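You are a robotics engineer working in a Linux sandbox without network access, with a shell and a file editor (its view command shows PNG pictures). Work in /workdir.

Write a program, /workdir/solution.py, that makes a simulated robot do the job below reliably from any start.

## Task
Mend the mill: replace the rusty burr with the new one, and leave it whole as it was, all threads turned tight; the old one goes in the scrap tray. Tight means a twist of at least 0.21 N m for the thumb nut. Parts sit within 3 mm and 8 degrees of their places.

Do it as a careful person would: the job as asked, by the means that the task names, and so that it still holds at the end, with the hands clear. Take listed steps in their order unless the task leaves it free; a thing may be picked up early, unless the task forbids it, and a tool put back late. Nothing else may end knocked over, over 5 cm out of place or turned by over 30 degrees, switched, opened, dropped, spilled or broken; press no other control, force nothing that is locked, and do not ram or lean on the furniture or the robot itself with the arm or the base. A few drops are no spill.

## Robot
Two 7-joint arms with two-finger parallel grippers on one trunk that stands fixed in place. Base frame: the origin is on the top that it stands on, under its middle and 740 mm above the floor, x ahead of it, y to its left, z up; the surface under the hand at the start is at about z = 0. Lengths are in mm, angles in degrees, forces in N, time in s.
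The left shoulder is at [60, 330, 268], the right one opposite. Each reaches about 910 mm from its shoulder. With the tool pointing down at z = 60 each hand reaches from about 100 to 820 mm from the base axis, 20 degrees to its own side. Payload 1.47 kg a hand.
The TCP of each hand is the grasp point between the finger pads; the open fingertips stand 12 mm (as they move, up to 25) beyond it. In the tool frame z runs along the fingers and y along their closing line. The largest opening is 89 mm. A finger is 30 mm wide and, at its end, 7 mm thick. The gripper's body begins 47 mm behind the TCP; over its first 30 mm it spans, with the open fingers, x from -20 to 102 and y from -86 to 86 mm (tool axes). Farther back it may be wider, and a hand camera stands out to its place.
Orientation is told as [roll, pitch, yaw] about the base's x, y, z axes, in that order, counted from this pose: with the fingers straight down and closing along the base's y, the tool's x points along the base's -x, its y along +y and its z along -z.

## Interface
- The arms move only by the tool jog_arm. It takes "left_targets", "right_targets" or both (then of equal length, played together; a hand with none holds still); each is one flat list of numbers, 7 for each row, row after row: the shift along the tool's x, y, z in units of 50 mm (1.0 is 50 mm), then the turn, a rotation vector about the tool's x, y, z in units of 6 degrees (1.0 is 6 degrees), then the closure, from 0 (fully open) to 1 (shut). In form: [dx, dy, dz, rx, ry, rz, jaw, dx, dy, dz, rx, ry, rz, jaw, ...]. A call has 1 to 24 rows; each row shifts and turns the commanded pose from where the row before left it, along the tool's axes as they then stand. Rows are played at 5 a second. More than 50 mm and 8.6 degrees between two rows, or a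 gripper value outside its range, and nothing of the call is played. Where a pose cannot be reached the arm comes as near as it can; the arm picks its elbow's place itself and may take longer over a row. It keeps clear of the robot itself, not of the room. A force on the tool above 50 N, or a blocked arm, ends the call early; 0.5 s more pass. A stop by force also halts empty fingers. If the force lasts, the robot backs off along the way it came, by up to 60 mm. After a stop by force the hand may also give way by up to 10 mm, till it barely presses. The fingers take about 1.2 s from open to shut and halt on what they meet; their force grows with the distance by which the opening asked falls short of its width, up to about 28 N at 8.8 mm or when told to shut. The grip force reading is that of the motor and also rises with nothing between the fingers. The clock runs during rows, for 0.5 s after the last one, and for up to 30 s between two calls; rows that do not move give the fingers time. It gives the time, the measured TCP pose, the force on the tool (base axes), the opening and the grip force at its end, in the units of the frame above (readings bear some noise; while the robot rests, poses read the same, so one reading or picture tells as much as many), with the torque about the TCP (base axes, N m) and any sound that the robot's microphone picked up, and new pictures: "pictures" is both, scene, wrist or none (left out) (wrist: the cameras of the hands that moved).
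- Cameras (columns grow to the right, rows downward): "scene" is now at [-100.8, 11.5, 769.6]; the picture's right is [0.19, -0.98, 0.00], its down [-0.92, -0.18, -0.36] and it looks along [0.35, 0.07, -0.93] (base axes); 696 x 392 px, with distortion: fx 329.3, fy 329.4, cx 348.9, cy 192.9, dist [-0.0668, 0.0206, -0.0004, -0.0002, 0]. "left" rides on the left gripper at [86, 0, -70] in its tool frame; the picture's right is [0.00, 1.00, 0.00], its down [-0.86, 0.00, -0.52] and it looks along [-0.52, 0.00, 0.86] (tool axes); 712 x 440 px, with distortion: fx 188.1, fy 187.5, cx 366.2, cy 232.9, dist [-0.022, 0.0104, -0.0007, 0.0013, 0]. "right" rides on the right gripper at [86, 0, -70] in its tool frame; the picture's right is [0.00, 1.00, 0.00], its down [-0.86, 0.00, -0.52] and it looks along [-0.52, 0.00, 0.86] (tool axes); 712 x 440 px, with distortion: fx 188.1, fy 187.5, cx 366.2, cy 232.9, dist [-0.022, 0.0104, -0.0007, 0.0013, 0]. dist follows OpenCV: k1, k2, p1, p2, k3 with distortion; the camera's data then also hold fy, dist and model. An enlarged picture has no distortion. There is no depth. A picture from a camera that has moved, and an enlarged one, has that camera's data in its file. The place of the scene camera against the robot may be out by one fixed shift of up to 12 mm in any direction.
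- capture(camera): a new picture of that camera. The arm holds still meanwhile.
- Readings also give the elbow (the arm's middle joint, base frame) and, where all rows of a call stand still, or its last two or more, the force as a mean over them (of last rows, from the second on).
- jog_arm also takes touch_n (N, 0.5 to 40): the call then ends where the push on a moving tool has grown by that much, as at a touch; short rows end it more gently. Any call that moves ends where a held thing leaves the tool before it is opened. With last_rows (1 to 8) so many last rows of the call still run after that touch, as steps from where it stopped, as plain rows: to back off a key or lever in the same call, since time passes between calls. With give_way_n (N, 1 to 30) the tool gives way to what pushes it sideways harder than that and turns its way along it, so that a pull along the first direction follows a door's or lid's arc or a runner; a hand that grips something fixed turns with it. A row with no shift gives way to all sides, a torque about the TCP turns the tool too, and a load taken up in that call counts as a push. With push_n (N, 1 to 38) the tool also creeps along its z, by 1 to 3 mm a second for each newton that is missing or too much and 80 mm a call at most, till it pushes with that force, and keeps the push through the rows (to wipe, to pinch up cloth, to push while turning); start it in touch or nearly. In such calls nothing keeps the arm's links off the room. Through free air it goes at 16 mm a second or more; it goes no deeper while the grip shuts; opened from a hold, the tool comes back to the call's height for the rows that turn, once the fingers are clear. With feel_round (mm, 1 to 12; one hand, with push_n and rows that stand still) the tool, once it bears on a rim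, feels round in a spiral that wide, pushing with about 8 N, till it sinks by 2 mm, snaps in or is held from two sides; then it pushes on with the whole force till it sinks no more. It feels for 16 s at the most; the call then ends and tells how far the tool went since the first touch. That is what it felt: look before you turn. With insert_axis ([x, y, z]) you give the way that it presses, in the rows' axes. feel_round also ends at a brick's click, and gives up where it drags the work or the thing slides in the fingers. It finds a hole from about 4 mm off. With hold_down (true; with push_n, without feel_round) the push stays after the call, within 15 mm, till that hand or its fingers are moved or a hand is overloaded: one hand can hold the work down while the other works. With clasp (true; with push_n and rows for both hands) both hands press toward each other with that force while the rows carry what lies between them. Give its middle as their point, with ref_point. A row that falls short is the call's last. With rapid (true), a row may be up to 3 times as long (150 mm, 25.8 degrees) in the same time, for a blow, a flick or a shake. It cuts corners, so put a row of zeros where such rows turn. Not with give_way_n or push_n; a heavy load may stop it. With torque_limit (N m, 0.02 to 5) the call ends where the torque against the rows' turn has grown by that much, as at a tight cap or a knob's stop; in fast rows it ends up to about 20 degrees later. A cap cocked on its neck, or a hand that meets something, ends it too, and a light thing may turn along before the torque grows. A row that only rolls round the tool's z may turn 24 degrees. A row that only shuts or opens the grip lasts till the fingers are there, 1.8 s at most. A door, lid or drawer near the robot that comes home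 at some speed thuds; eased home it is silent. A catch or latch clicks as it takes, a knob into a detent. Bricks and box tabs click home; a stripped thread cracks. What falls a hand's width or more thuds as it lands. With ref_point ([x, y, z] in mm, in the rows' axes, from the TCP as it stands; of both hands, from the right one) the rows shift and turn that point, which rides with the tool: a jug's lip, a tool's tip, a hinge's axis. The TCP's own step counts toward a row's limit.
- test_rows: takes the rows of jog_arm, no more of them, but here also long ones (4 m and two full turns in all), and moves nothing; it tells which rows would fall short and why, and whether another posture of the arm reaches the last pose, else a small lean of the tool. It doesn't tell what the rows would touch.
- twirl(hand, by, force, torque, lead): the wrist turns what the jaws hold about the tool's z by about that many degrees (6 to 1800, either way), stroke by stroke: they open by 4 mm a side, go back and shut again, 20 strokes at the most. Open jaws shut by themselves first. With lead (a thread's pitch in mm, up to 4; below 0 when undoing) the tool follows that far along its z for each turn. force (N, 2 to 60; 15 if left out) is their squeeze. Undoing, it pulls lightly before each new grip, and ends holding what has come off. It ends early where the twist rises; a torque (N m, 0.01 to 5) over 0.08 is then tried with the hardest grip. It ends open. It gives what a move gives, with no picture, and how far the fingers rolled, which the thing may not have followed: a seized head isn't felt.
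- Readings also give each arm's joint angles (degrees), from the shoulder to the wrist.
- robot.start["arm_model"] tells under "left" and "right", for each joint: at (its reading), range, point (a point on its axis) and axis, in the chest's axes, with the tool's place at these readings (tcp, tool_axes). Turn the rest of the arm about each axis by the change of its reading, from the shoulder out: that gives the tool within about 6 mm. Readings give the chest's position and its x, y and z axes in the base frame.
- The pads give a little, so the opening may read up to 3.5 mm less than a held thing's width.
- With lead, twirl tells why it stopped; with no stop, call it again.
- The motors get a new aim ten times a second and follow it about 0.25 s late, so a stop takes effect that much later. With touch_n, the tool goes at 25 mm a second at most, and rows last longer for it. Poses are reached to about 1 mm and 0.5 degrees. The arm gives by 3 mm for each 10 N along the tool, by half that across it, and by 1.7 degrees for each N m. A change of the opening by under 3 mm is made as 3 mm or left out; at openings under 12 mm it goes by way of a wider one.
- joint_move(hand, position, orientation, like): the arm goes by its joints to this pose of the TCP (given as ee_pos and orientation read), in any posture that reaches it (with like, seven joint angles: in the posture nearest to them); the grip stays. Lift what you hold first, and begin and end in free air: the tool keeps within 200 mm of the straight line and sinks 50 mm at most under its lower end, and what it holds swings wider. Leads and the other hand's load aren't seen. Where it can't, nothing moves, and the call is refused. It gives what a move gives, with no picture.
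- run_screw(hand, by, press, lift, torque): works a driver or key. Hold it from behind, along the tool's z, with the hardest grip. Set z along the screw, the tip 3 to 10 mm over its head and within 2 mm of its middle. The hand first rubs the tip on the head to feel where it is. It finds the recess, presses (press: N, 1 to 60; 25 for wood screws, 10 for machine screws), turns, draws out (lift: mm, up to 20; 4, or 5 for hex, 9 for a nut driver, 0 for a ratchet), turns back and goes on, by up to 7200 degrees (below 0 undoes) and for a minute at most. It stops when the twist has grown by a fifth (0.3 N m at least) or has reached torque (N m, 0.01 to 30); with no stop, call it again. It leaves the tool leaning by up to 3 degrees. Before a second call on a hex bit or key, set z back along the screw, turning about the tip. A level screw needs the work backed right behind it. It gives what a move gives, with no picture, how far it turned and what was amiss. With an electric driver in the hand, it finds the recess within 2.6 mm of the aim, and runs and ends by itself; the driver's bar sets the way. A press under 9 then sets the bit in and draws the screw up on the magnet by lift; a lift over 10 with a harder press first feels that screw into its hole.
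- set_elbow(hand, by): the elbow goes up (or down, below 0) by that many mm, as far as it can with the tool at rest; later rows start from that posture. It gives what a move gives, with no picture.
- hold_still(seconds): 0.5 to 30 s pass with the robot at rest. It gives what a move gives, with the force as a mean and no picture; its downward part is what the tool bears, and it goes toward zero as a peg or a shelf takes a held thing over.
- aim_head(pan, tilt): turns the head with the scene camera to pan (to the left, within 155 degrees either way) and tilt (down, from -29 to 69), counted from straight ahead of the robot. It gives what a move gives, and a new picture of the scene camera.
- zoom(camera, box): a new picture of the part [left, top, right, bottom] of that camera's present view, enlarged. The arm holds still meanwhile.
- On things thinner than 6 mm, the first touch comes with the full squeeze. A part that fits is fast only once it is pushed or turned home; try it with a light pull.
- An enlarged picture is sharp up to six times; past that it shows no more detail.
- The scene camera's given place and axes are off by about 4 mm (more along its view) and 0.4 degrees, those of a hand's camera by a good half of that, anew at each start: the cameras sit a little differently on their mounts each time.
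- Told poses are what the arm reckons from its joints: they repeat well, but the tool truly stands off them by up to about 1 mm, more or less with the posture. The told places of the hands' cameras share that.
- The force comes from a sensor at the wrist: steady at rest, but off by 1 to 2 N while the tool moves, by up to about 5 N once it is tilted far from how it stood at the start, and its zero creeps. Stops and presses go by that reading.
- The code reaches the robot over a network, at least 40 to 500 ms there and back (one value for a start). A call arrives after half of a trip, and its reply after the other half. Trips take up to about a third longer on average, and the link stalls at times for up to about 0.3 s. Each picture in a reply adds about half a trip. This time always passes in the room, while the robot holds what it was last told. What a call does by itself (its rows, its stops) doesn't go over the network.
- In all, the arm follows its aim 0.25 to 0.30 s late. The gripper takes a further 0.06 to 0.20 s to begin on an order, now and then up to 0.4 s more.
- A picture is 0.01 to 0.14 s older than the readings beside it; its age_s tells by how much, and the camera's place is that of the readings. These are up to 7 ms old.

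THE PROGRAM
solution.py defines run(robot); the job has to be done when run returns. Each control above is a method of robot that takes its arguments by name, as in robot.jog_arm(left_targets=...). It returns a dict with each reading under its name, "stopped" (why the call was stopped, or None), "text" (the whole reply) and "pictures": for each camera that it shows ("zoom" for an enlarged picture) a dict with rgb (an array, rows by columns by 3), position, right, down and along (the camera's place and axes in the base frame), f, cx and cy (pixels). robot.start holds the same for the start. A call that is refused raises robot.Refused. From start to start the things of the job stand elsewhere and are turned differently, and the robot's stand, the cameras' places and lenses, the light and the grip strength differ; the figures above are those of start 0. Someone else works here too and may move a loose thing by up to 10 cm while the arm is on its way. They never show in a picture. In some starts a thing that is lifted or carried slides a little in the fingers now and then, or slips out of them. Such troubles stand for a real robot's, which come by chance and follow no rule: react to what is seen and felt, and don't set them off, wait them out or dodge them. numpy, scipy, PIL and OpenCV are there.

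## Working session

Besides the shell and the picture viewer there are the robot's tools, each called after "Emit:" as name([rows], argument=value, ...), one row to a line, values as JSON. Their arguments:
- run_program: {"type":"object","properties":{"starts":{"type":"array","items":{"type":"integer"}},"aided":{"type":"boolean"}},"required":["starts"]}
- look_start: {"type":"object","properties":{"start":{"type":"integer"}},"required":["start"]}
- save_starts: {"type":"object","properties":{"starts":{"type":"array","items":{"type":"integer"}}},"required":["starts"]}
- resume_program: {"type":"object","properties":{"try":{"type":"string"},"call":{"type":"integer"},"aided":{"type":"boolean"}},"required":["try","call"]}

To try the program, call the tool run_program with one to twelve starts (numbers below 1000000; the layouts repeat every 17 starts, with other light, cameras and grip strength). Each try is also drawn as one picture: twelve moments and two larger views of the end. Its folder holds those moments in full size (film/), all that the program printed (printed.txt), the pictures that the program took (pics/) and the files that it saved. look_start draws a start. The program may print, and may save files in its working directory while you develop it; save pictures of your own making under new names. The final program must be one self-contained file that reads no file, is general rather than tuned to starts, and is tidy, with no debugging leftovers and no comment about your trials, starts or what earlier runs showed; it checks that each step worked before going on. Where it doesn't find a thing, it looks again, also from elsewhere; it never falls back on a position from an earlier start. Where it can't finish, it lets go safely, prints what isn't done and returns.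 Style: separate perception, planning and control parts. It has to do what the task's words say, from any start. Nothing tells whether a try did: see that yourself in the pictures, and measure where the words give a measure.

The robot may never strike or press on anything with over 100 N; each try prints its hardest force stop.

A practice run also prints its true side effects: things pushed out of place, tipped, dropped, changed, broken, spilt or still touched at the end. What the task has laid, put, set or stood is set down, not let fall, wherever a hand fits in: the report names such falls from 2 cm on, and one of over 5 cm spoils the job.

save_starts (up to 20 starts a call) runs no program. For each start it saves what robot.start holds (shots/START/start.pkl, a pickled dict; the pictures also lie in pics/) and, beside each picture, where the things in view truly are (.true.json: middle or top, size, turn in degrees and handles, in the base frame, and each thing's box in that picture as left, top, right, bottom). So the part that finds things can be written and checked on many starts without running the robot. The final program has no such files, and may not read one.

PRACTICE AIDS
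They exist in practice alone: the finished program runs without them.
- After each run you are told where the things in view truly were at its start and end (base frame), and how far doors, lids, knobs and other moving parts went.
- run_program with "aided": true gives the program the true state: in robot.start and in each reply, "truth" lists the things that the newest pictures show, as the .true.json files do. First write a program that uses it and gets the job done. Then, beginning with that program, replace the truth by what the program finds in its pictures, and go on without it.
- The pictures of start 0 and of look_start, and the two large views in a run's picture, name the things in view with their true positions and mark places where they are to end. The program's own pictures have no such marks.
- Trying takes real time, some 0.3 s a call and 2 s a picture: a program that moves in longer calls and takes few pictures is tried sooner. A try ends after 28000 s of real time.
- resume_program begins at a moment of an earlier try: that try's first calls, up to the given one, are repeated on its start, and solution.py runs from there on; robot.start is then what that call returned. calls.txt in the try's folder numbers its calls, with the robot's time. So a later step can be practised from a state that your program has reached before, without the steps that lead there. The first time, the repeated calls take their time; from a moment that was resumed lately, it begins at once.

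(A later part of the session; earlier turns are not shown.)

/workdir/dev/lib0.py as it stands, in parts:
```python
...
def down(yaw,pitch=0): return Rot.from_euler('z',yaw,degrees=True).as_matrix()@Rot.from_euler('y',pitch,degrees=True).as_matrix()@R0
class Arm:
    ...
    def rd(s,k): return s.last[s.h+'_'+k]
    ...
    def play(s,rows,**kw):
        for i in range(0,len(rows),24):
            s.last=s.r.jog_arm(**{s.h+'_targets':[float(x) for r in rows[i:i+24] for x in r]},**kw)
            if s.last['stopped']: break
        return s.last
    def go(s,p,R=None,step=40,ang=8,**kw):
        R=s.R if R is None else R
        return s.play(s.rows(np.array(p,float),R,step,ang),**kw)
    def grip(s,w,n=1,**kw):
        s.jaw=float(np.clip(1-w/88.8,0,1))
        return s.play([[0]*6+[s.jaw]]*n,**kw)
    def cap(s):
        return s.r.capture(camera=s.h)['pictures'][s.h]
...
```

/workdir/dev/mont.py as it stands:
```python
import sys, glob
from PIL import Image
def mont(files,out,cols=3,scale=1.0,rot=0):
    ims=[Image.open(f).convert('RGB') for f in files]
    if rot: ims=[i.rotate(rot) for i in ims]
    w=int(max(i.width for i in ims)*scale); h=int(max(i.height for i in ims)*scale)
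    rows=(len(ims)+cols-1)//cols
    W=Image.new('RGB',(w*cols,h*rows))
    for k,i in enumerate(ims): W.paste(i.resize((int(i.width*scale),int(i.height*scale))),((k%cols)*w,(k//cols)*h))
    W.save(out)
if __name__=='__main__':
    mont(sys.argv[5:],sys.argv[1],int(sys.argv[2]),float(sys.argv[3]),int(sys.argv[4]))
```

View /tmp/m.png

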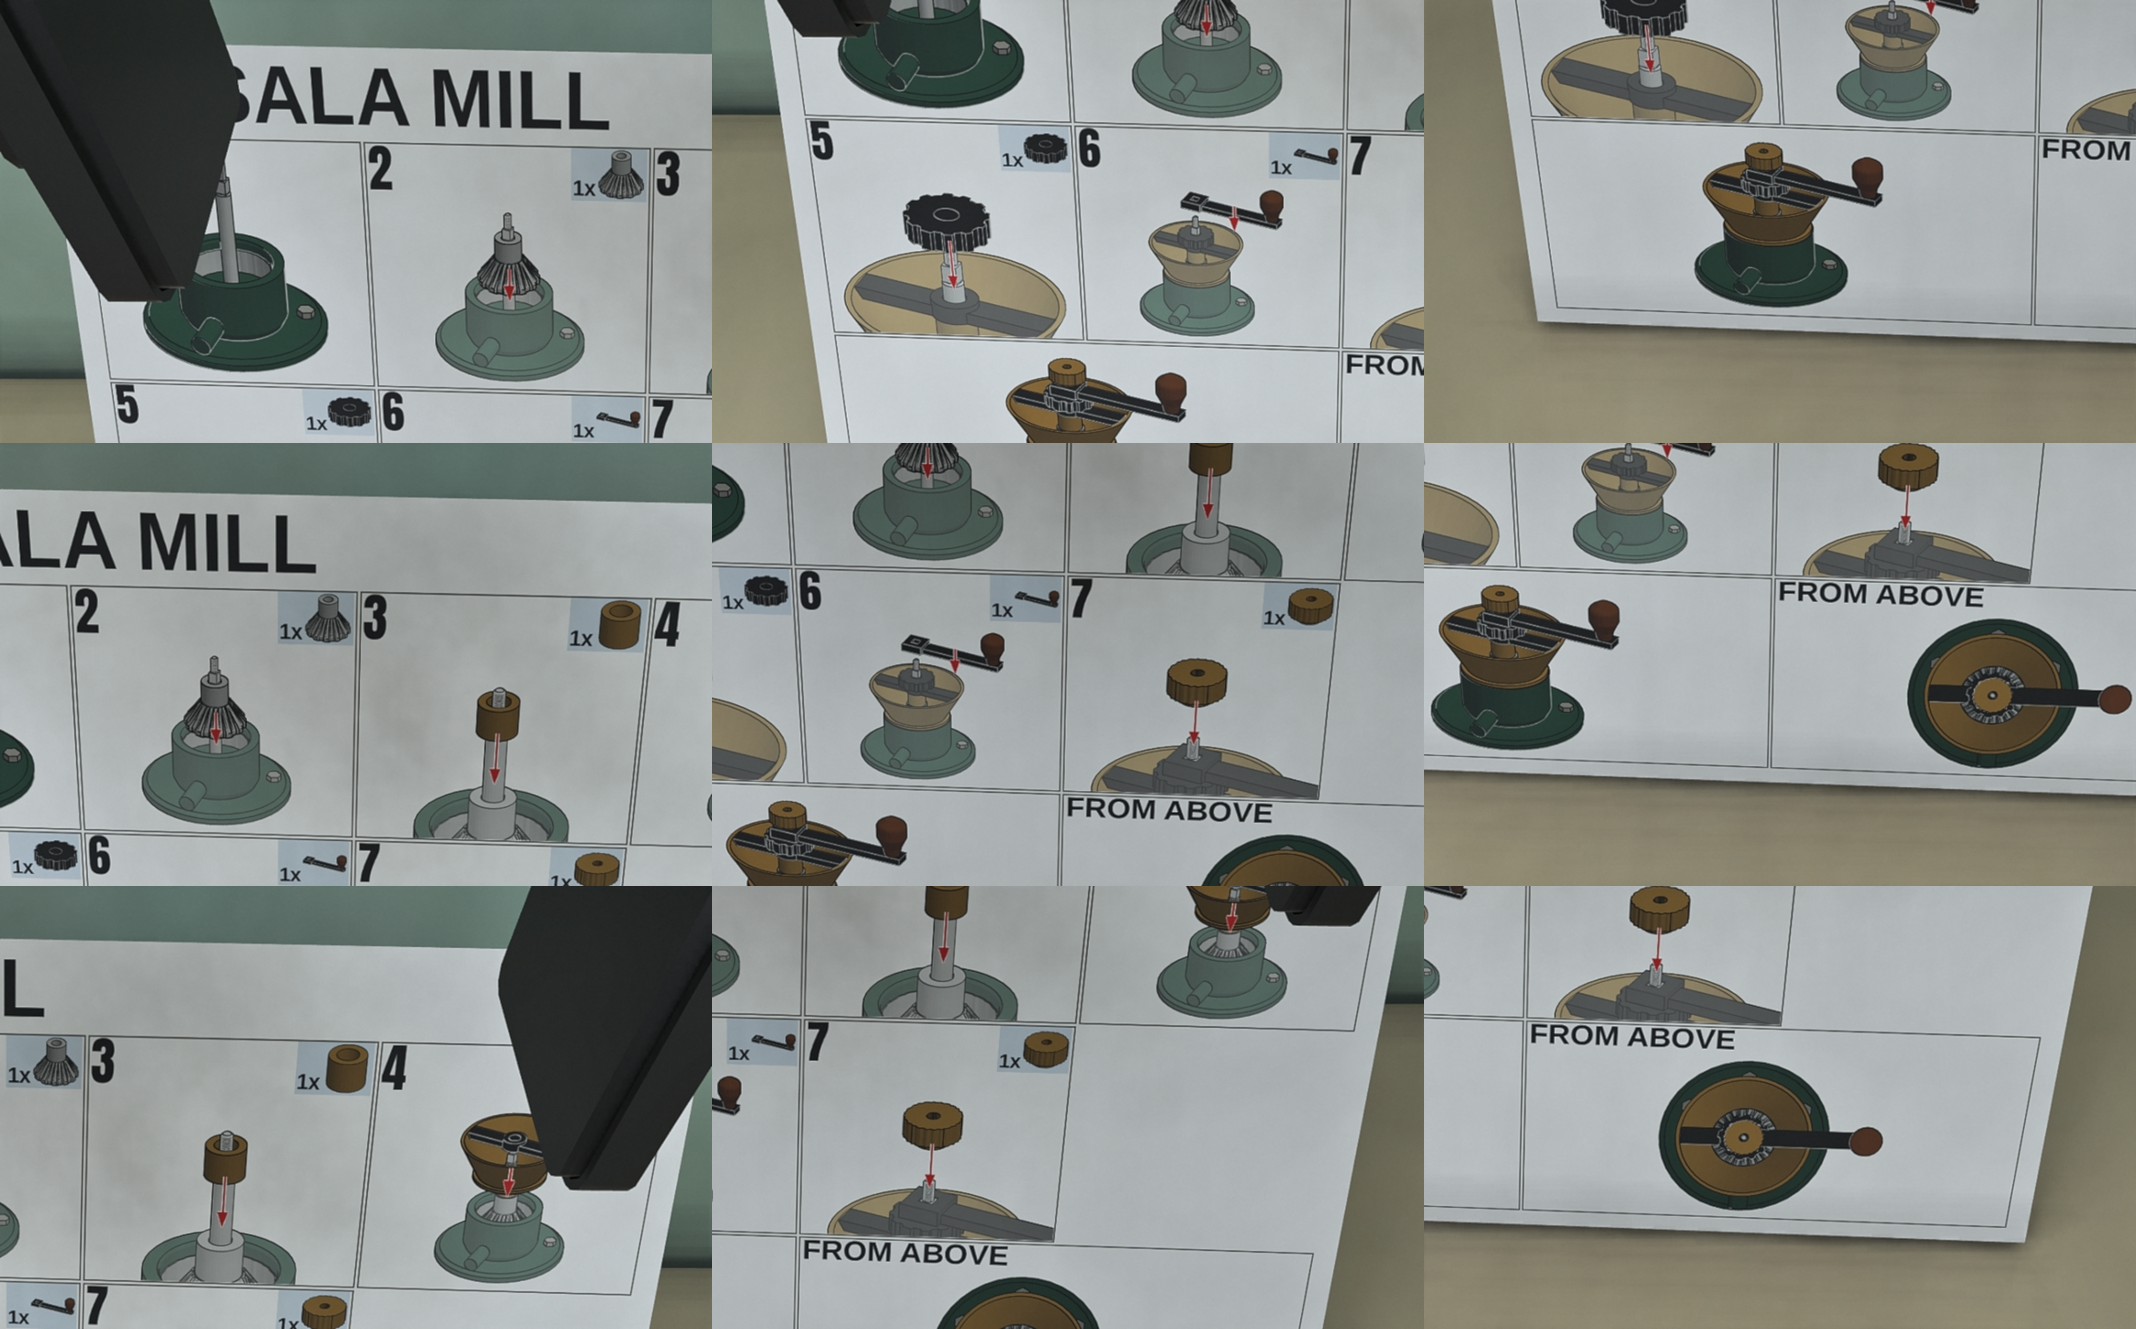

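Emit:
run_program(starts=[0], aided=true)

```text
start 0: the program ran to its end; ended at 15 s after 24 calls; force stops 0; side effects: none; picture: runs/004_start0/film.png
truly, at the start (base frame, mm): new burr middle [105.0, -14.0, 20.0], turned -28.0 degrees; brass hopper middle [212.0, -100.0, 68.0], turned -90.0 degrees; notched collar middle [212.0, -100.0, 96.0], turned -90.0 degrees; mill crank middle [212.0, -145.0, 121.0], turned -90.0 degrees; thumb nut middle [212.0, -100.0, 118.0], turned -90.0 degrees; rusty burr middle [212.0, -100.0, 46.0], turned -90.0 degrees; scrap tray top [247.0, 167.0, 4.0], turned 88.0 degrees; leaflet middle [512.0, -68.0, 133.0], turned -92.0 degrees; scrap tray middle [247.0, 167.0, 13.0], turned 88.0 degrees
truly, at the end (base frame, mm): new burr middle [105.0, -14.0, 20.0], turned -28.0 degrees; brass bush middle [212.0, -100.0, 74.0], turned -90.0 degrees; brass hopper middle [212.0, -100.0, 68.0], turned -90.0 degrees; notched collar middle [212.0, -100.0, 96.0], turned -90.0 degrees; mill crank middle [212.0, -145.0, 121.0], turned -90.0 degrees; thumb nut middle [212.0, -100.0, 118.0], turned -90.0 degrees; rusty burr middle [212.0, -100.0, 46.0], turned -90.0 degrees; scrap tray top [247.0, 167.0, 4.0], turned 88.0 degrees; scrap tray middle [247.0, 167.0, 13.0], turned 88.0 degrees; leaflet middle [512.0, -68.0, 133.0], turned -92.0 degrees
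[2.4] r: p [330.5, -478.8, 400.3] o [0.0, 0.0, -0.1] F [0.2, -0.1, 0.0] T [0.01, 0.04, 0.0] w 88.8 g 0.1 q [64.5, -63.2, -40.1, 112.0, -40.5, 117.7, -157.9] stop None
      ["right joints allow a turn about the tool's z of: [360.0, -50.0]"]
[3.7] a: p [300.6, -68.2, 400.3] o [0.0, -9.8, 0.1] F [0.1, -0.1, -0.4] T [0.02, -0.01, 0.01] w 88.8 g 0.2 q [44.1, -5.5, 18.0, 96.0, -7.0, 84.7, -117.5] stop None
      ["left joints allow a turn about the tool's z of: [50.0, -290.0]"]
[6.7] b: p [259.0, -98.8, 229.3] o [0.0, -0.1, -0.1] F [0.0, 0.4, 0.1] T [-0.06, 0.0, -0.01] w 88.8 g 0.1 q [45.3, 0.7, 19.9, 116.0, -0.4, 63.3, -114.7] stop None
      ["left joints allow a turn about the tool's z of: [60.0, -290.0]"]
[8.0] c: p [213.4, -100.3, 180.1] o [0.0, -0.2, 0.0] F [0.1, 0.1, 0.2] T [-0.02, 0.01, -0.01] w 88.8 g 0.1 q [47.8, 0.7, 22.7, 124.4, -0.5, 54.9, -109.2] stop None
      ["left joints allow a turn about the tool's z of: [60.0, -280.0]"]
[13.1] d: p [211.0, -100.5, 180.1] o [-0.3, -0.1, -90.1] F [0.2, 0.0, -0.1] T [0.01, 0.03, 0.0] w 88.8 g 0.0 q [-6.3, 66.9, 103.2, 119.0, -63.3, 89.4, -154.8] stop None
      ["left joints allow a turn about the tool's z of: [20.0, -360.0]"]
[14.8] e: p [212.1, 0.8, 120.5] o [0.3, -0.1, -90.0] F [0.1, -0.1, 0.0] T [0.02, 0.02, 0.0] w 88.8 g 0.0 q [-26.9, 73.4, 104.5, 141.6, -68.8, 85.8, -154.0] stop None
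      ["left joints allow a turn about the tool's z of: [20.0, -360.0]"]
```

```bash
cd /workdir; ls runs/004_start0/pics | grep png; python3 dev/mont.py /tmp/m.png 2 1 0 $(ls runs/004_start0/pics/*.png | tail -8)
```

```text
000_left.png
000_right.png
000_scene.png
003_left.png
004_zoom.png
005_zoom.png
006_zoom.png
007_zoom.png
008_zoom.png
009_zoom.png
010_zoom.png
011_zoom.png
012_zoom.png
015_left.png
016_zoom.png
018_left.png
019_zoom.png
022_left.png
023_zoom.png
025_left.png
026_zoom.png
```

View /tmp/m.png

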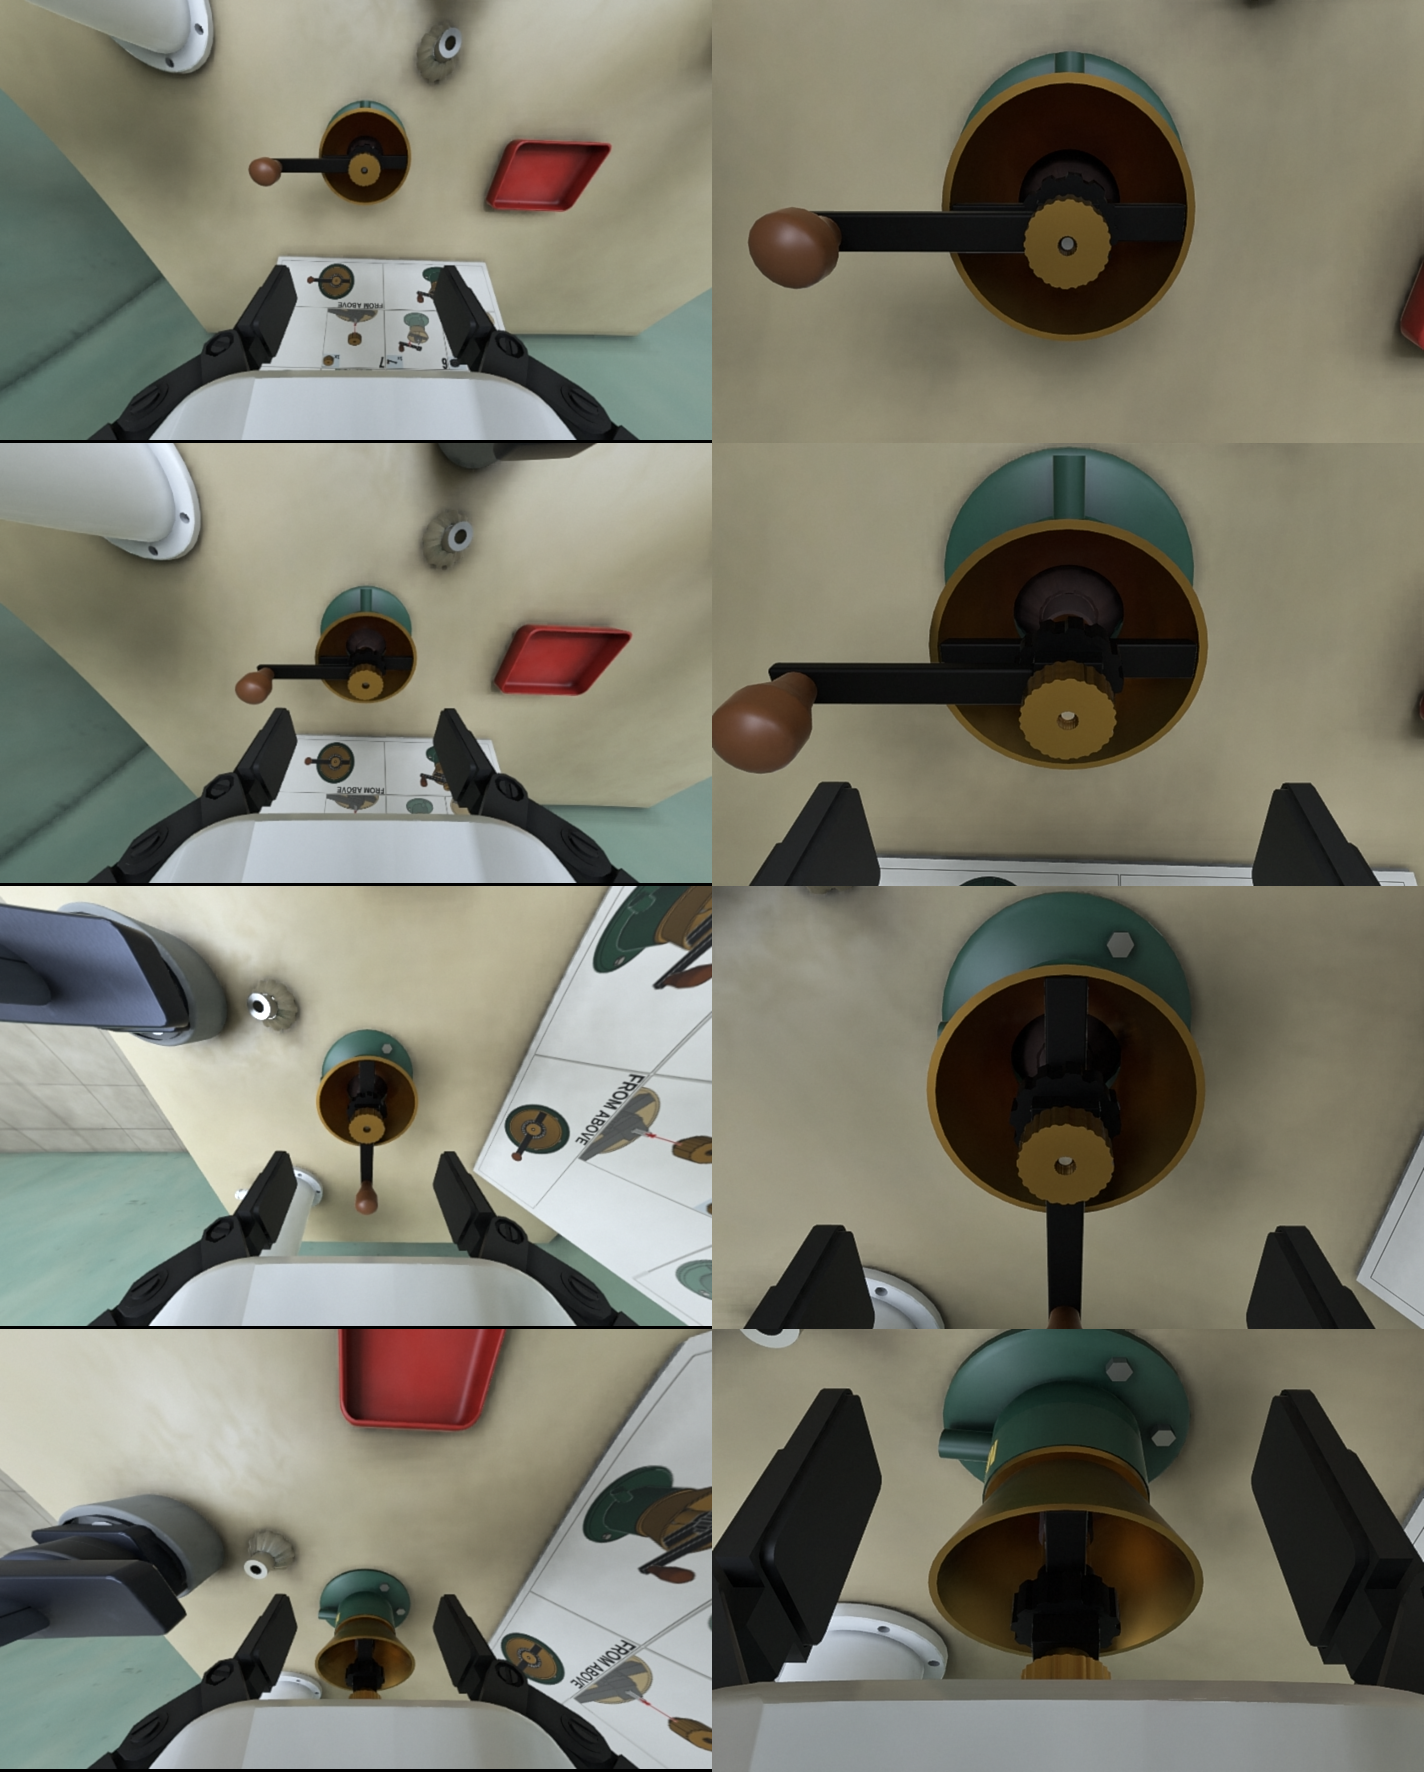

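```bash
cd /workdir; cat > dev/e2.py <<'EOF'
def run(robot):
    L=Arm(robot,'left'); Rr=Arm(robot,'right')
    def s(t): print(t,L.last['time'],L.rd('ee_pos'),L.rd('orientation'),L.rd('force'),L.rd('gripper_width'),L.rd('gripper_force'),L.last['stopped'])
    Rr.go([330,-480,400])
    L.go([330,60,200],down(0)); s('a')
    L.last=robot.hold_still(seconds=0.5); s('hold')
    L.last=robot.hold_still(seconds=1); s('hold')
    for i in range(3): L.play([[0]*7]); s('zero')
    for i in range(3): L.play([[1,0,0,0,0,0,0]]); s('x-50')
    L.last=robot.hold_still(seconds=1); s('hold')
    for i in range(3): L.play([[-1,0,0,0,0,0,0]]); s('x+50')
    L.last=robot.hold_still(seconds=1); s('hold')
    for i in range(5): L.play([[0.004,0,0,0,0,0,0]]); s('x-.2')
    for i in range(5): L.play([[0,0.004,0,0,0,0,0]]); s('y+.2')
    for i in range(5): L.play([[0,0,0.004,0,0,0,0]]); s('z-.2')
    for i in range(5): L.play([[-0.004,0,0,0,0,0,0]]); s('x+.2')
    L.go([330,60,40],down(0)); s('b')
    for w in (88.8,70,60,50,40,30,20,12,0):
        L.grip(w,2); s('grip %g'%w)
        L.go([330,60,0],down(0),step=2,touch_n=3); s('touch')
        L.last=robot.hold_still(seconds=0.5); s('hold')
        if w==88.8: print(L.last['text'])
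        L.play([[0]*6+[L.jaw]]); s('zero')
        L.go([330,60,35],down(0)); s('up')
        L.cap()
EOF
cat dev/lib0.py dev/e2.py > solution.py
```

```text
(no output)
```

Emit:
run_program(starts=[0], aided=true)

```text
start 0: the program ran to its end; ended at 96 s after 90 calls; force stops 0; side effects: none; picture: runs/005_start0/film.png
truly, at the start (base frame, mm): new burr middle [105.0, -14.0, 20.0], turned -28.0 degrees; brass hopper middle [212.0, -100.0, 68.0], turned -90.0 degrees; notched collar middle [212.0, -100.0, 96.0], turned -90.0 degrees; mill crank middle [212.0, -145.0, 121.0], turned -90.0 degrees; thumb nut middle [212.0, -100.0, 118.0], turned -90.0 degrees; rusty burr middle [212.0, -100.0, 46.0], turned -90.0 degrees; scrap tray top [247.0, 167.0, 4.0], turned 88.0 degrees; leaflet middle [512.0, -68.0, 133.0], turned -92.0 degrees; scrap tray middle [247.0, 167.0, 13.0], turned 88.0 degrees
truly, at the end (base frame, mm): new burr middle [105.0, -14.0, 20.0], turned -28.0 degrees; brass hopper middle [212.0, -100.0, 68.0], turned -90.0 degrees; notched collar middle [212.0, -100.0, 96.0], turned -90.0 degrees; mill crank middle [212.0, -145.0, 121.0], turned -90.0 degrees; thumb nut middle [212.0, -100.0, 118.0], turned -90.0 degrees; rusty burr middle [212.0, -100.0, 46.0], turned -90.0 degrees; scrap tray top [247.0, 167.0, 4.0], turned 88.0 degrees; scrap tray middle [247.0, 167.0, 13.0], turned 88.0 degrees; leaflet middle [512.0, -68.0, 133.0], turned -92.0 degrees
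 as much as was asked; the commanded pose now lies on the row's line, as far along as the tool got
hold 68.9 [330.6, 59.7, 23.9] [0.0, 0.0, 0.1] [0.2, -0.1, 0.4] 40.0 0.1 None
zero 69.8 [330.6, 59.7, 23.9] [0.0, 0.0, 0.1] [0.1, 0.0, 0.3] 40.0 0.0 None
up 70.6 [329.1, 60.7, 34.7] [0.0, 0.0, 0.1] [-0.2, 0.2, 0.5] 40.0 0.1 None
grip 30 72.0 [329.2, 60.6, 34.9] [0.0, 0.0, 0.1] [-0.2, -0.1, 0.2] 30.0 0.0 None
touch 74.1 [329.4, 59.8, 24.6] [0.0, 0.0, 0.1] [-0.3, 0.2, 0.6] 30.0 0.1 stopped in row 8 (left hand): the force on the tool changed by as much as was asked; the commanded pose now lies on the row's line, as far along as the tool got
hold 75.1 [329.4, 59.8, 24.6] [0.0, 0.0, 0.1] [-0.2, 0.3, 0.5] 30.0 0.0 None
zero 76.0 [329.4, 59.8, 24.6] [0.0, 0.0, 0.1] [-0.2, 0.2, 0.4] 30.0 0.0 None
up 76.8 [330.5, 60.2, 35.3] [0.0, 0.0, -0.4] [-0.1, 0.1, 0.1] 30.0 0.2 None
grip 20 78.4 [330.6, 60.2, 35.3] [0.0, 0.0, -0.4] [-0.1, 0.2, 0.3] 20.0 0.1 None
touch 80.4 [330.4, 60.1, 25.1] [0.0, 0.0, -0.4] [0.0, 0.3, 0.4] 20.0 0.3 stopped in row 7 (left hand): the force on the tool changed by as much as was asked; the commanded pose now lies on the row's line, as far along as the tool got
hold 81.4 [330.4, 60.1, 25.1] [0.0, 0.0, -0.4] [0.0, 0.3, 0.5] 20.0 0.2 None
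zero 82.3 [330.4, 60.1, 25.1] [0.0, 0.0, -0.4] [0.1, 0.4, 0.4] 20.0 0.0 None
up 83.1 [330.0, 60.3, 34.4] [0.0, 0.0, 0.1] [0.1, 0.2, 0.0] 20.0 0.0 None
grip 12 84.7 [330.1, 60.1, 34.4] [0.0, 0.0, 0.1] [0.0, 0.2, 0.0] 12.0 0.1 None
touch 86.7 [330.3, 60.1, 25.1] [0.0, 0.0, 0.1] [-0.4, 0.4, 0.7] 12.0 0.0 stopped in row 7 (left hand): the force on the tool changed by as much as was asked; the commanded pose now lies on the row's line, as far along as the tool got
hold 87.8 [330.3, 60.1, 25.1] [0.0, 0.0, 0.1] [-0.2, 0.4, 0.4] 12.0 0.0 None
zero 88.6 [330.3, 60.1, 25.1] [0.0, 0.0, 0.1] [-0.4, 0.4, 0.5] 12.0 0.2 None
up 89.5 [328.8, 60.0, 34.7] [0.0, -0.1, 0.1] [-0.1, 0.3, 0.2] 12.0 0.0 None
grip 0 91.0 [330.1, 60.3, 34.7] [0.0, 0.0, 0.1] [0.1, 0.4, 0.2] 0.0 22.8 None
touch 93.2 [330.1, 60.0, 24.2] [0.0, 0.0, 0.1] [-0.3, 0.4, 0.7] 0.0 22.6 stopped in row 8 (left hand): the force on the tool changed by as much as was asked; the commanded pose now lies on the row's line, as far along as the tool got
hold 94.3 [330.1, 59.9, 24.2] [0.0, 0.0, 0.1] [-0.2, 0.5, 0.6] 0.0 22.7 None
zero 95.1 [330.2, 59.9, 24.2] [0.0, 0.0, 0.1] [-0.2, 0.6, 0.6] 0.0 22.7 None
up 96.0 [329.2, 60.5, 35.1] [0.0, -0.1, 0.0] [-0.2, 0.1, 0.0] 0.0 22.8 None
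```

```bash
cd /workdir; cat $(ls -d runs/* | tail -1)/printed.txt | grep -v '^right\|^chest'
```

```text
a 4.3 [330.2, 60.1, 200.5] [0.1, 0.1, 0.0] [0.1, 0.2, 0.1] 88.8 0.0 None
hold 5.4 [330.1, 60.2, 200.4] [0.0, 0.0, 0.0] [0.1, 0.1, -0.2] 88.8 0.1 None
hold 6.9 [330.2, 60.2, 200.4] [0.0, 0.0, 0.0] [0.0, 0.2, 0.0] 88.8 0.2 None
zero 7.8 [330.2, 60.2, 200.4] [0.0, 0.0, 0.0] [0.0, 0.2, -0.1] 88.8 0.1 None
zero 8.6 [330.2, 60.2, 200.4] [0.0, 0.0, 0.0] [0.1, 0.1, 0.0] 88.8 0.0 None
zero 9.5 [330.2, 60.2, 200.4] [0.0, 0.0, 0.0] [0.0, 0.0, -0.1] 88.8 0.1 None
x-50 10.3 [279.5, 59.9, 199.8] [0.1, -0.2, -0.1] [0.2, 0.0, 0.1] 88.8 0.0 None
x-50 11.1 [230.2, 60.7, 200.3] [0.0, -0.2, -0.1] [-0.2, 0.2, -0.3] 88.8 0.0 None
x-50 12.0 [180.4, 60.4, 200.2] [0.0, -0.2, -0.1] [0.1, -0.2, -0.2] 88.8 0.1 None
hold 13.5 [180.4, 60.5, 200.0] [0.0, 0.0, 0.0] [0.1, 0.1, -0.2] 88.8 0.0 None
x+50 14.4 [230.3, 60.1, 199.9] [0.0, 0.2, 0.0] [0.1, -0.3, 0.0] 88.8 0.0 None
x+50 15.4 [280.4, 60.3, 200.7] [0.0, 0.1, 0.0] [-0.1, 0.0, 0.1] 88.8 0.0 None
x+50 16.2 [330.6, 60.6, 200.7] [0.0, 0.1, 0.0] [-0.1, 0.0, 0.1] 88.8 0.1 None
hold 17.8 [330.4, 60.2, 200.2] [0.0, 0.0, -0.1] [-0.1, 0.1, -0.3] 88.8 0.0 None
x-.2 18.6 [330.4, 60.2, 200.2] [0.0, 0.0, -0.1] [-0.1, 0.1, -0.4] 88.8 0.0 None
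x-.2 19.5 [330.4, 60.2, 200.2] [0.0, 0.0, -0.1] [-0.1, 0.1, -0.4] 88.8 0.1 None
x-.2 20.3 [329.1, 59.9, 200.1] [0.0, 0.0, -0.1] [0.1, 0.0, -0.1] 88.8 0.0 None
x-.2 21.1 [329.2, 60.0, 200.1] [0.0, 0.0, 0.0] [0.0, 0.0, -0.2] 88.8 0.0 None
x-.2 22.0 [329.2, 60.0, 200.1] [0.0, 0.0, 0.0] [0.0, -0.1, -0.1] 88.8 0.1 None
y+.2 22.8 [329.2, 60.0, 200.1] [0.0, 0.0, 0.0] [0.0, -0.1, -0.1] 88.8 0.0 None
y+.2 23.6 [329.3, 61.3, 200.3] [0.0, 0.0, 0.0] [0.0, 0.1, -0.2] 88.8 0.0 None
y+.2 24.5 [329.3, 61.2, 200.4] [0.0, 0.0, 0.0] [0.2, 0.0, -0.2] 88.8 0.0 None
y+.2 25.3 [329.3, 61.2, 200.3] [0.0, 0.0, 0.0] [0.1, 0.0, -0.2] 88.8 0.1 None
y+.2 26.2 [329.3, 61.2, 200.3] [0.0, 0.0, 0.0] [0.1, 0.0, -0.2] 88.8 0.1 None
z-.2 27.0 [329.3, 61.2, 200.4] [0.0, 0.0, 0.0] [0.0, 0.2, -0.2] 88.8 0.1 None
z-.2 27.8 [329.3, 61.2, 200.3] [0.0, 0.0, 0.0] [0.1, 0.0, -0.3] 88.8 0.0 None
z-.2 28.7 [329.3, 61.2, 200.3] [0.0, 0.0, 0.0] [0.1, 0.0, -0.3] 88.8 0.1 None
z-.2 29.5 [329.3, 60.8, 199.1] [0.0, 0.0, 0.0] [0.0, 0.0, -0.2] 88.8 0.0 None
z-.2 30.3 [329.3, 60.8, 199.2] [0.0, 0.0, 0.0] [0.0, 0.0, -0.3] 88.8 0.1 None
x+.2 31.2 [329.3, 60.8, 199.2] [0.0, 0.0, 0.0] [0.0, 0.1, -0.3] 88.8 0.1 None
x+.2 32.0 [329.3, 60.8, 199.2] [0.0, 0.0, 0.0] [0.1, 0.1, -0.2] 88.8 0.1 None
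x+.2 32.9 [329.3, 60.8, 199.2] [0.0, 0.0, 0.0] [0.1, 0.0, -0.2] 88.8 0.2 None
x+.2 33.7 [330.2, 61.4, 199.2] [0.0, 0.0, 0.0] [-0.1, -0.1, -0.2] 88.8 0.0 None
x+.2 34.5 [330.1, 61.4, 199.2] [0.0, 0.0, 0.0] [0.0, -0.2, -0.1] 88.8 0.0 None
b 36.1 [329.5, 60.8, 40.1] [0.1, 0.1, 0.0] [0.1, 0.0, 0.2] 88.8 0.0 None
grip 88.8 37.2 [329.8, 59.9, 39.9] [0.0, 0.0, 0.0] [0.1, 0.1, 0.1] 88.8 0.1 None
touch 40.9 [329.8, 60.2, 12.2] [0.0, 0.0, 0.0] [0.0, -0.2, 0.5] 88.8 0.2 stopped in row 16 (left hand): the force on the tool changed by as much as was asked; the commanded pose now lies on the row's line, as far along as the tool got
hold 42.0 [329.7, 60.3, 12.2] [0.0, 0.0, 0.0] [0.0, -0.1, 0.3] 88.8 0.2 None
time: 42.0
left_ee_pos: [329.7, 60.3, 12.2]
left_orientation: [0.0, 0.0, 0.0]
left_force: [0.0, -0.1, 0.3]
left_mean force: [0.02, -0.07, 0.32]
left_torque: [0.01, -0.01, 0.01]
left_gripper_width: 88.8
left_gripper_force: 0.2
left_joint angles: [39.0, 10.4, 5.6, 147.4, -2.7, 22.3, -133.1]
left_elbow: [138.1, 259.9, 546.9]
head pan, tilt: [11.0, 69.0]
zero 42.8 [329.7, 60.3, 12.2] [0.0, 0.0, 0.0] [0.0, 0.0, 0.2] 88.8 0.3 None
up 43.6 [330.4, 59.7, 34.9] [0.0, -0.1, -0.1] [0.0, -0.2, 0.1] 88.8 0.1 None
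grip 70 45.2 [330.3, 59.9, 34.7] [0.0, 0.0, -0.1] [-0.1, 0.0, 0.1] 70.0 0.0 None
touch 47.9 [330.3, 59.6, 18.5] [0.0, 0.0, 0.0] [0.3, 0.3, 0.5] 70.0 0.3 stopped in row 11 (left hand): the force on the tool changed by as much as was asked; the commanded pose now lies on the row's line, as far along as the tool got
hold 49.0 [330.3, 59.5, 18.5] [0.0, 0.0, -0.1] [0.3, 0.2, 0.3] 70.0 0.4 None
zero 49.9 [330.3, 59.5, 18.5] [0.0, 0.0, -0.1] [0.0, 0.2, 0.3] 70.0 0.3 None
up 50.7 [329.9, 59.9, 34.9] [0.0, 0.0, -0.1] [0.1, -0.2, -0.2] 70.0 0.0 None
grip 60 52.2 [330.1, 59.8, 34.8] [0.0, 0.0, 0.1] [0.0, 0.1, 0.0] 60.0 0.1 None
touch 54.7 [330.0, 60.1, 20.9] [0.0, 0.0, 0.1] [-0.2, -0.1, 0.7] 60.0 0.3 stopped in row 10 (left hand): the force on the tool changed by as much as was asked; the commanded pose now lies on the row's line, as far along as the tool got
hold 55.8 [330.0, 60.0, 20.9] [0.0, 0.0, 0.1] [-0.1, 0.0, 0.8] 60.0 0.0 None
zero 56.7 [330.0, 60.0, 20.9] [0.0, 0.0, 0.1] [-0.2, -0.1, 0.5] 60.0 0.1 None
up 57.6 [329.9, 59.9, 34.6] [0.0, 0.0, 0.1] [0.1, 0.0, 0.2] 60.0 0.1 None
grip 50 59.1 [329.7, 60.9, 34.9] [0.0, 0.0, 0.1] [-0.1, 0.0, 0.1] 50.0 0.0 None
touch 61.4 [329.7, 60.0, 22.8] [0.0, 0.0, 0.1] [0.0, 0.1, 0.2] 50.0 0.1 stopped in row 8 (left hand): the force on the tool changed by as much as was asked; the commanded pose now lies on the row's line, as far along as the tool got
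hold 62.4 [329.7, 59.9, 22.8] [0.0, 0.0, 0.1] [-0.1, 0.3, 0.2] 50.0 0.1 None
zero 63.3 [329.7, 59.9, 22.8] [0.0, 0.0, 0.1] [-0.2, 0.1, 0.1] 50.0 0.1 None
up 64.1 [329.9, 59.8, 34.9] [0.0, -0.1, 0.1] [0.2, 0.1, 0.3] 50.0 0.0 None
grip 40 65.7 [329.9, 59.7, 34.9] [0.0, 0.0, -0.4] [0.1, 0.2, 0.3] 40.0 0.1 None
touch 67.8 [330.7, 59.7, 23.9] [0.0, 0.0, 0.1] [0.2, -0.1, 0.4] 40.0 0.1 stopped in row 8 (left hand): the force on the tool changed by as much as was asked; the commanded pose now lies on the row's line, as far along as the tool got
hold 68.9 [330.6, 59.7, 23.9] [0.0, 0.0, 0.1] [0.2, -0.1, 0.4] 40.0 0.1 None
zero 69.8 [330.6, 59.7, 23.9] [0.0, 0.0, 0.1] [0.1, 0.0, 0.3] 40.0 0.0 None
up 70.6 [329.1, 60.7, 34.7] [0.0, 0.0, 0.1] [-0.2, 0.2, 0.5] 40.0 0.1 None
grip 30 72.0 [329.2, 60.6, 34.9] [0.0, 0.0, 0.1] [-0.2, -0.1, 0.2] 30.0 0.0 None
touch 74.1 [329.4, 59.8, 24.6] [0.0, 0.0, 0.1] [-0.3, 0.2, 0.6] 30.0 0.1 stopped in row 8 (left hand): the force on the tool changed by as much as was asked; the commanded pose now lies on the row's line, as far along as the tool got
hold 75.1 [329.4, 59.8, 24.6] [0.0, 0.0, 0.1] [-0.2, 0.3, 0.5] 30.0 0.0 None
zero 76.0 [329.4, 59.8, 24.6] [0.0, 0.0, 0.1] [-0.2, 0.2, 0.4] 30.0 0.0 None
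up 76.8 [330.5, 60.2, 35.3] [0.0, 0.0, -0.4] [-0.1, 0.1, 0.1] 30.0 0.2 None
grip 20 78.4 [330.6, 60.2, 35.3] [0.0, 0.0, -0.4] [-0.1, 0.2, 0.3] 20.0 0.1 None
touch 80.4 [330.4, 60.1, 25.1] [0.0, 0.0, -0.4] [0.0, 0.3, 0.4] 20.0 0.3 stopped in row 7 (left hand): the force on the tool changed by as much as was asked; the commanded pose now lies on the row's line, as far along as the tool got
hold 81.4 [330.4, 60.1, 25.1] [0.0, 0.0, -0.4] [0.0, 0.3, 0.5] 20.0 0.2 None
zero 82.3 [330.4, 60.1, 25.1] [0.0, 0.0, -0.4] [0.1, 0.4, 0.4] 20.0 0.0 None
up 83.1 [330.0, 60.3, 34.4] [0.0, 0.0, 0.1] [0.1, 0.2, 0.0] 20.0 0.0 None
grip 12 84.7 [330.1, 60.1, 34.4] [0.0, 0.0, 0.1] [0.0, 0.2, 0.0] 12.0 0.1 None
touch 86.7 [330.3, 60.1, 25.1] [0.0, 0.0, 0.1] [-0.4, 0.4, 0.7] 12.0 0.0 stopped in row 7 (left hand): the force on the tool changed by as much as was asked; the commanded pose now lies on the row's line, as far along as the tool got
hold 87.8 [330.3, 60.1, 25.1] [0.0, 0.0, 0.1] [-0.2, 0.4, 0.4] 12.0 0.0 None
zero 88.6 [330.3, 60.1, 25.1] [0.0, 0.0, 0.1] [-0.4, 0.4, 0.5] 12.0 0.2 None
up 89.5 [328.8, 60.0, 34.7] [0.0, -0.1, 0.1] [-0.1, 0.3, 0.2] 12.0 0.0 None
grip 0 91.0 [330.1, 60.3, 34.7] [0.0, 0.0, 0.1] [0.1, 0.4, 0.2] 0.0 22.8 None
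touch 93.2 [330.1, 60.0, 24.2] [0.0, 0.0, 0.1] [-0.3, 0.4, 0.7] 0.0 22.6 stopped in row 8 (left hand): the force on the tool changed by as much as was asked; the commanded pose now lies on the row's line, as far along as the tool got
hold 94.3 [330.1, 59.9, 24.2] [0.0, 0.0, 0.1] [-0.2, 0.5, 0.6] 0.0 22.7 None
zero 95.1 [330.2, 59.9, 24.2] [0.0, 0.0, 0.1] [-0.2, 0.6, 0.6] 0.0 22.7 None
up 96.0 [329.2, 60.5, 35.1] [0.0, -0.1, 0.0] [-0.2, 0.1, 0.0] 0.0 22.8 None
```

```bash
cd /workdir
cat > dev/lib0.py <<'EOF'
import numpy as np, cv2, pickle
from scipy.spatial.transform import Rotation as Rot
R0=np.diag([-1.,1.,-1.])
def Rof(o): return Rot.from_euler('xyz',o,degrees=True).as_matrix()@R0
def Oof(R): return Rot.from_matrix(R@R0).as_euler('xyz',degrees=True)
def down(yaw,pitch=0): return Rot.from_euler('z',yaw,degrees=True).as_matrix()@Rot.from_euler('y',pitch,degrees=True).as_matrix()@R0
class Arm:
    def __init__(s,robot,hand,jaw=None):
        s.r=robot; s.h=hand; s.last=robot.start
        if hand+'_ee_pos' not in s.last: s.last=robot.hold_still(seconds=0.5)
        s.jaw=1-s.last[hand+'_gripper_width']/88.8 if jaw is None else jaw
        s.jaw=min(1,max(0,s.jaw)); s.sync()
    def sync(s): s.cp=s.p; s.cR=s.R
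    @property
    def p(s): return np.array(s.last[s.h+'_ee_pos'],float)
    @property
    def R(s): return Rof(s.last[s.h+'_orientation'])
    def rd(s,k): return s.last[s.h+'_'+k]
    def show(s,tag='',q=False):
        l=s.last
        print(f"[{l['time']:.1f}] {tag}: p",s.rd('ee_pos'),'o',s.rd('orientation'),'F',s.rd('force'),'T',s.rd('torque'),'w',s.rd('gripper_width'),'g',s.rd('gripper_force'),*(['q',s.rd('joint angles')] if q else []),('STOP '+l['stopped'][:90]) if l['stopped'] else '')
        ex=[t for t in l['text'].split('\n') if not t.startswith(('time','left_','right_','chest','head','stopped')) and (q or 'joints allow' not in t)]
        if ex: print('     ',ex)
    def rows(s,p,R,step=40,ang=8):
        p0=s.cp; Ra=s.cR
        rv=Rot.from_matrix(Ra.T@R).as_rotvec()
        n=int(max(1,np.ceil(np.linalg.norm(p-p0)/step),np.ceil(np.degrees(np.linalg.norm(rv))/ang)))
        out=[]
        for i in range(n):
            Ri=Ra@Rot.from_rotvec(rv*i/n).as_matrix()
            out.append(list(Ri.T@(p-p0)/n/50)+list(np.degrees(rv)/n/6)+[s.jaw])
        return out
    def play(s,rows,**kw):
        for i in range(0,len(rows),24):
            s.last=s.r.jog_arm(**{s.h+'_targets':[float(x) for r in rows[i:i+24] for x in r]},**kw)
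            for r in rows[i:i+24]:
                s.cp=s.cp+s.cR@np.array(r[:3])*50; s.cR=s.cR@Rot.from_rotvec(np.radians(np.array(r[3:6])*6)).as_matrix()
            if s.last['stopped'] or 'push_n' in kw or 'give_way_n' in kw: s.sync()
            if s.last['stopped']: break
        return s.last
    def go(s,p,R=None,step=40,ang=8,**kw):
        R=s.cR if R is None else R
        return s.play(s.rows(np.array(p,float),R,step,ang),**kw)
    def goz(s,z,**kw): return s.go([s.cp[0],s.cp[1],z],**kw)
    def grip(s,w,n=1,**kw):
        s.jaw=float(np.clip(1-w/88.8,0,1))
        return s.play([[0]*6+[s.jaw]]*n,**kw)
    def still(s,t=0.5): s.last=s.r.hold_still(seconds=t)
    def twirl(s,**kw):
        s.last=s.r.twirl(hand=s.h,**kw); s.sync()
    def cap(s):
        return s.r.capture(camera=s.h)['pictures'][s.h]
    def cam(s):
        R=s.R
        return dict(position=s.p+R@np.array([86,0,-70.]),right=R@np.array([0,1.,0]),down=R@np.array([-.8554,0,-.518]),along=R@np.array([-.518,0,.8554]),**{k:v for k,v in dict(f=188.1,cx=366.2,cy=232.9).items()})
    def zoom_at(s,P,half,cam=None):
        cam=cam or s.cam()
        u,v=proj(cam,np.array(P,float))
        box=[u-half*1.6,v-half,u+half*1.6,v+half]
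        box=[max(0,box[0]),max(0,box[1]),min(712,box[2]),min(440,box[3])]
        return s.r.zoom(camera=s.h,box=[int(round(b)) for b in box])['pictures']['zoom']
def proj(c,P):
    d=np.asarray(P,float)-c['position']
    x=d@c['right']/(d@c['along']); y=d@c['down']/(d@c['along'])
    if 'dist' in c:
        k1,k2,p1,p2,k3=c['dist']; r2=x*x+y*y; g=1+k1*r2+k2*r2*r2+k3*r2**3
        x,y=x*g+2*p1*x*y+p2*(r2+2*x*x), y*g+p1*(r2+2*y*y)+2*p2*x*y
    return np.stack([c['f']*x+c['cx'],c.get('fy',c['f'])*y+c['cy']],-1)
def truth(robot,cam,*names):
    r=robot.capture(camera=cam)
    for t in r.get('truth',[]):
        if 'centre' in t and (not names or any(n in t['name'] for n in names)): print('    T',t['name'],t['centre'],t['yaw'],t['tilt'],t['foot_top_z'])
EOF
cat > dev/e3.py <<'EOF'
def run(robot):
    L=Arm(robot,'left'); Rr=Arm(robot,'right')
    Rr.go([330,-480,400])
    M=[212,-100]
    L.go(M+[200],down(0)); L.grip(45); L.show('a',1)
    L.goz(137,step=10); L.show('b')
    L.zoom_at(M+[120],45)
    L.grip(20,2); L.show('grip')
    L.zoom_at(M+[120],45)
    L.grip(37,2); L.show('open')
    L.twirl(by=-360,force=30,lead=-1.0); L.show('twirl',1); print(L.last.keys())
    truth(robot,'left','nut','crank')
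    L.zoom_at(M+[120],45)
    for i in range(3):
        L.twirl(by=-720,force=15,lead=-1.0); L.show('twirl',1)
        truth(robot,'left','nut','crank')
        L.zoom_at(M+[120],45)
        if L.rd('gripper_width')<31: break
EOF
cat dev/lib0.py dev/e3.py > solution.py
```

```text
(no output)
```

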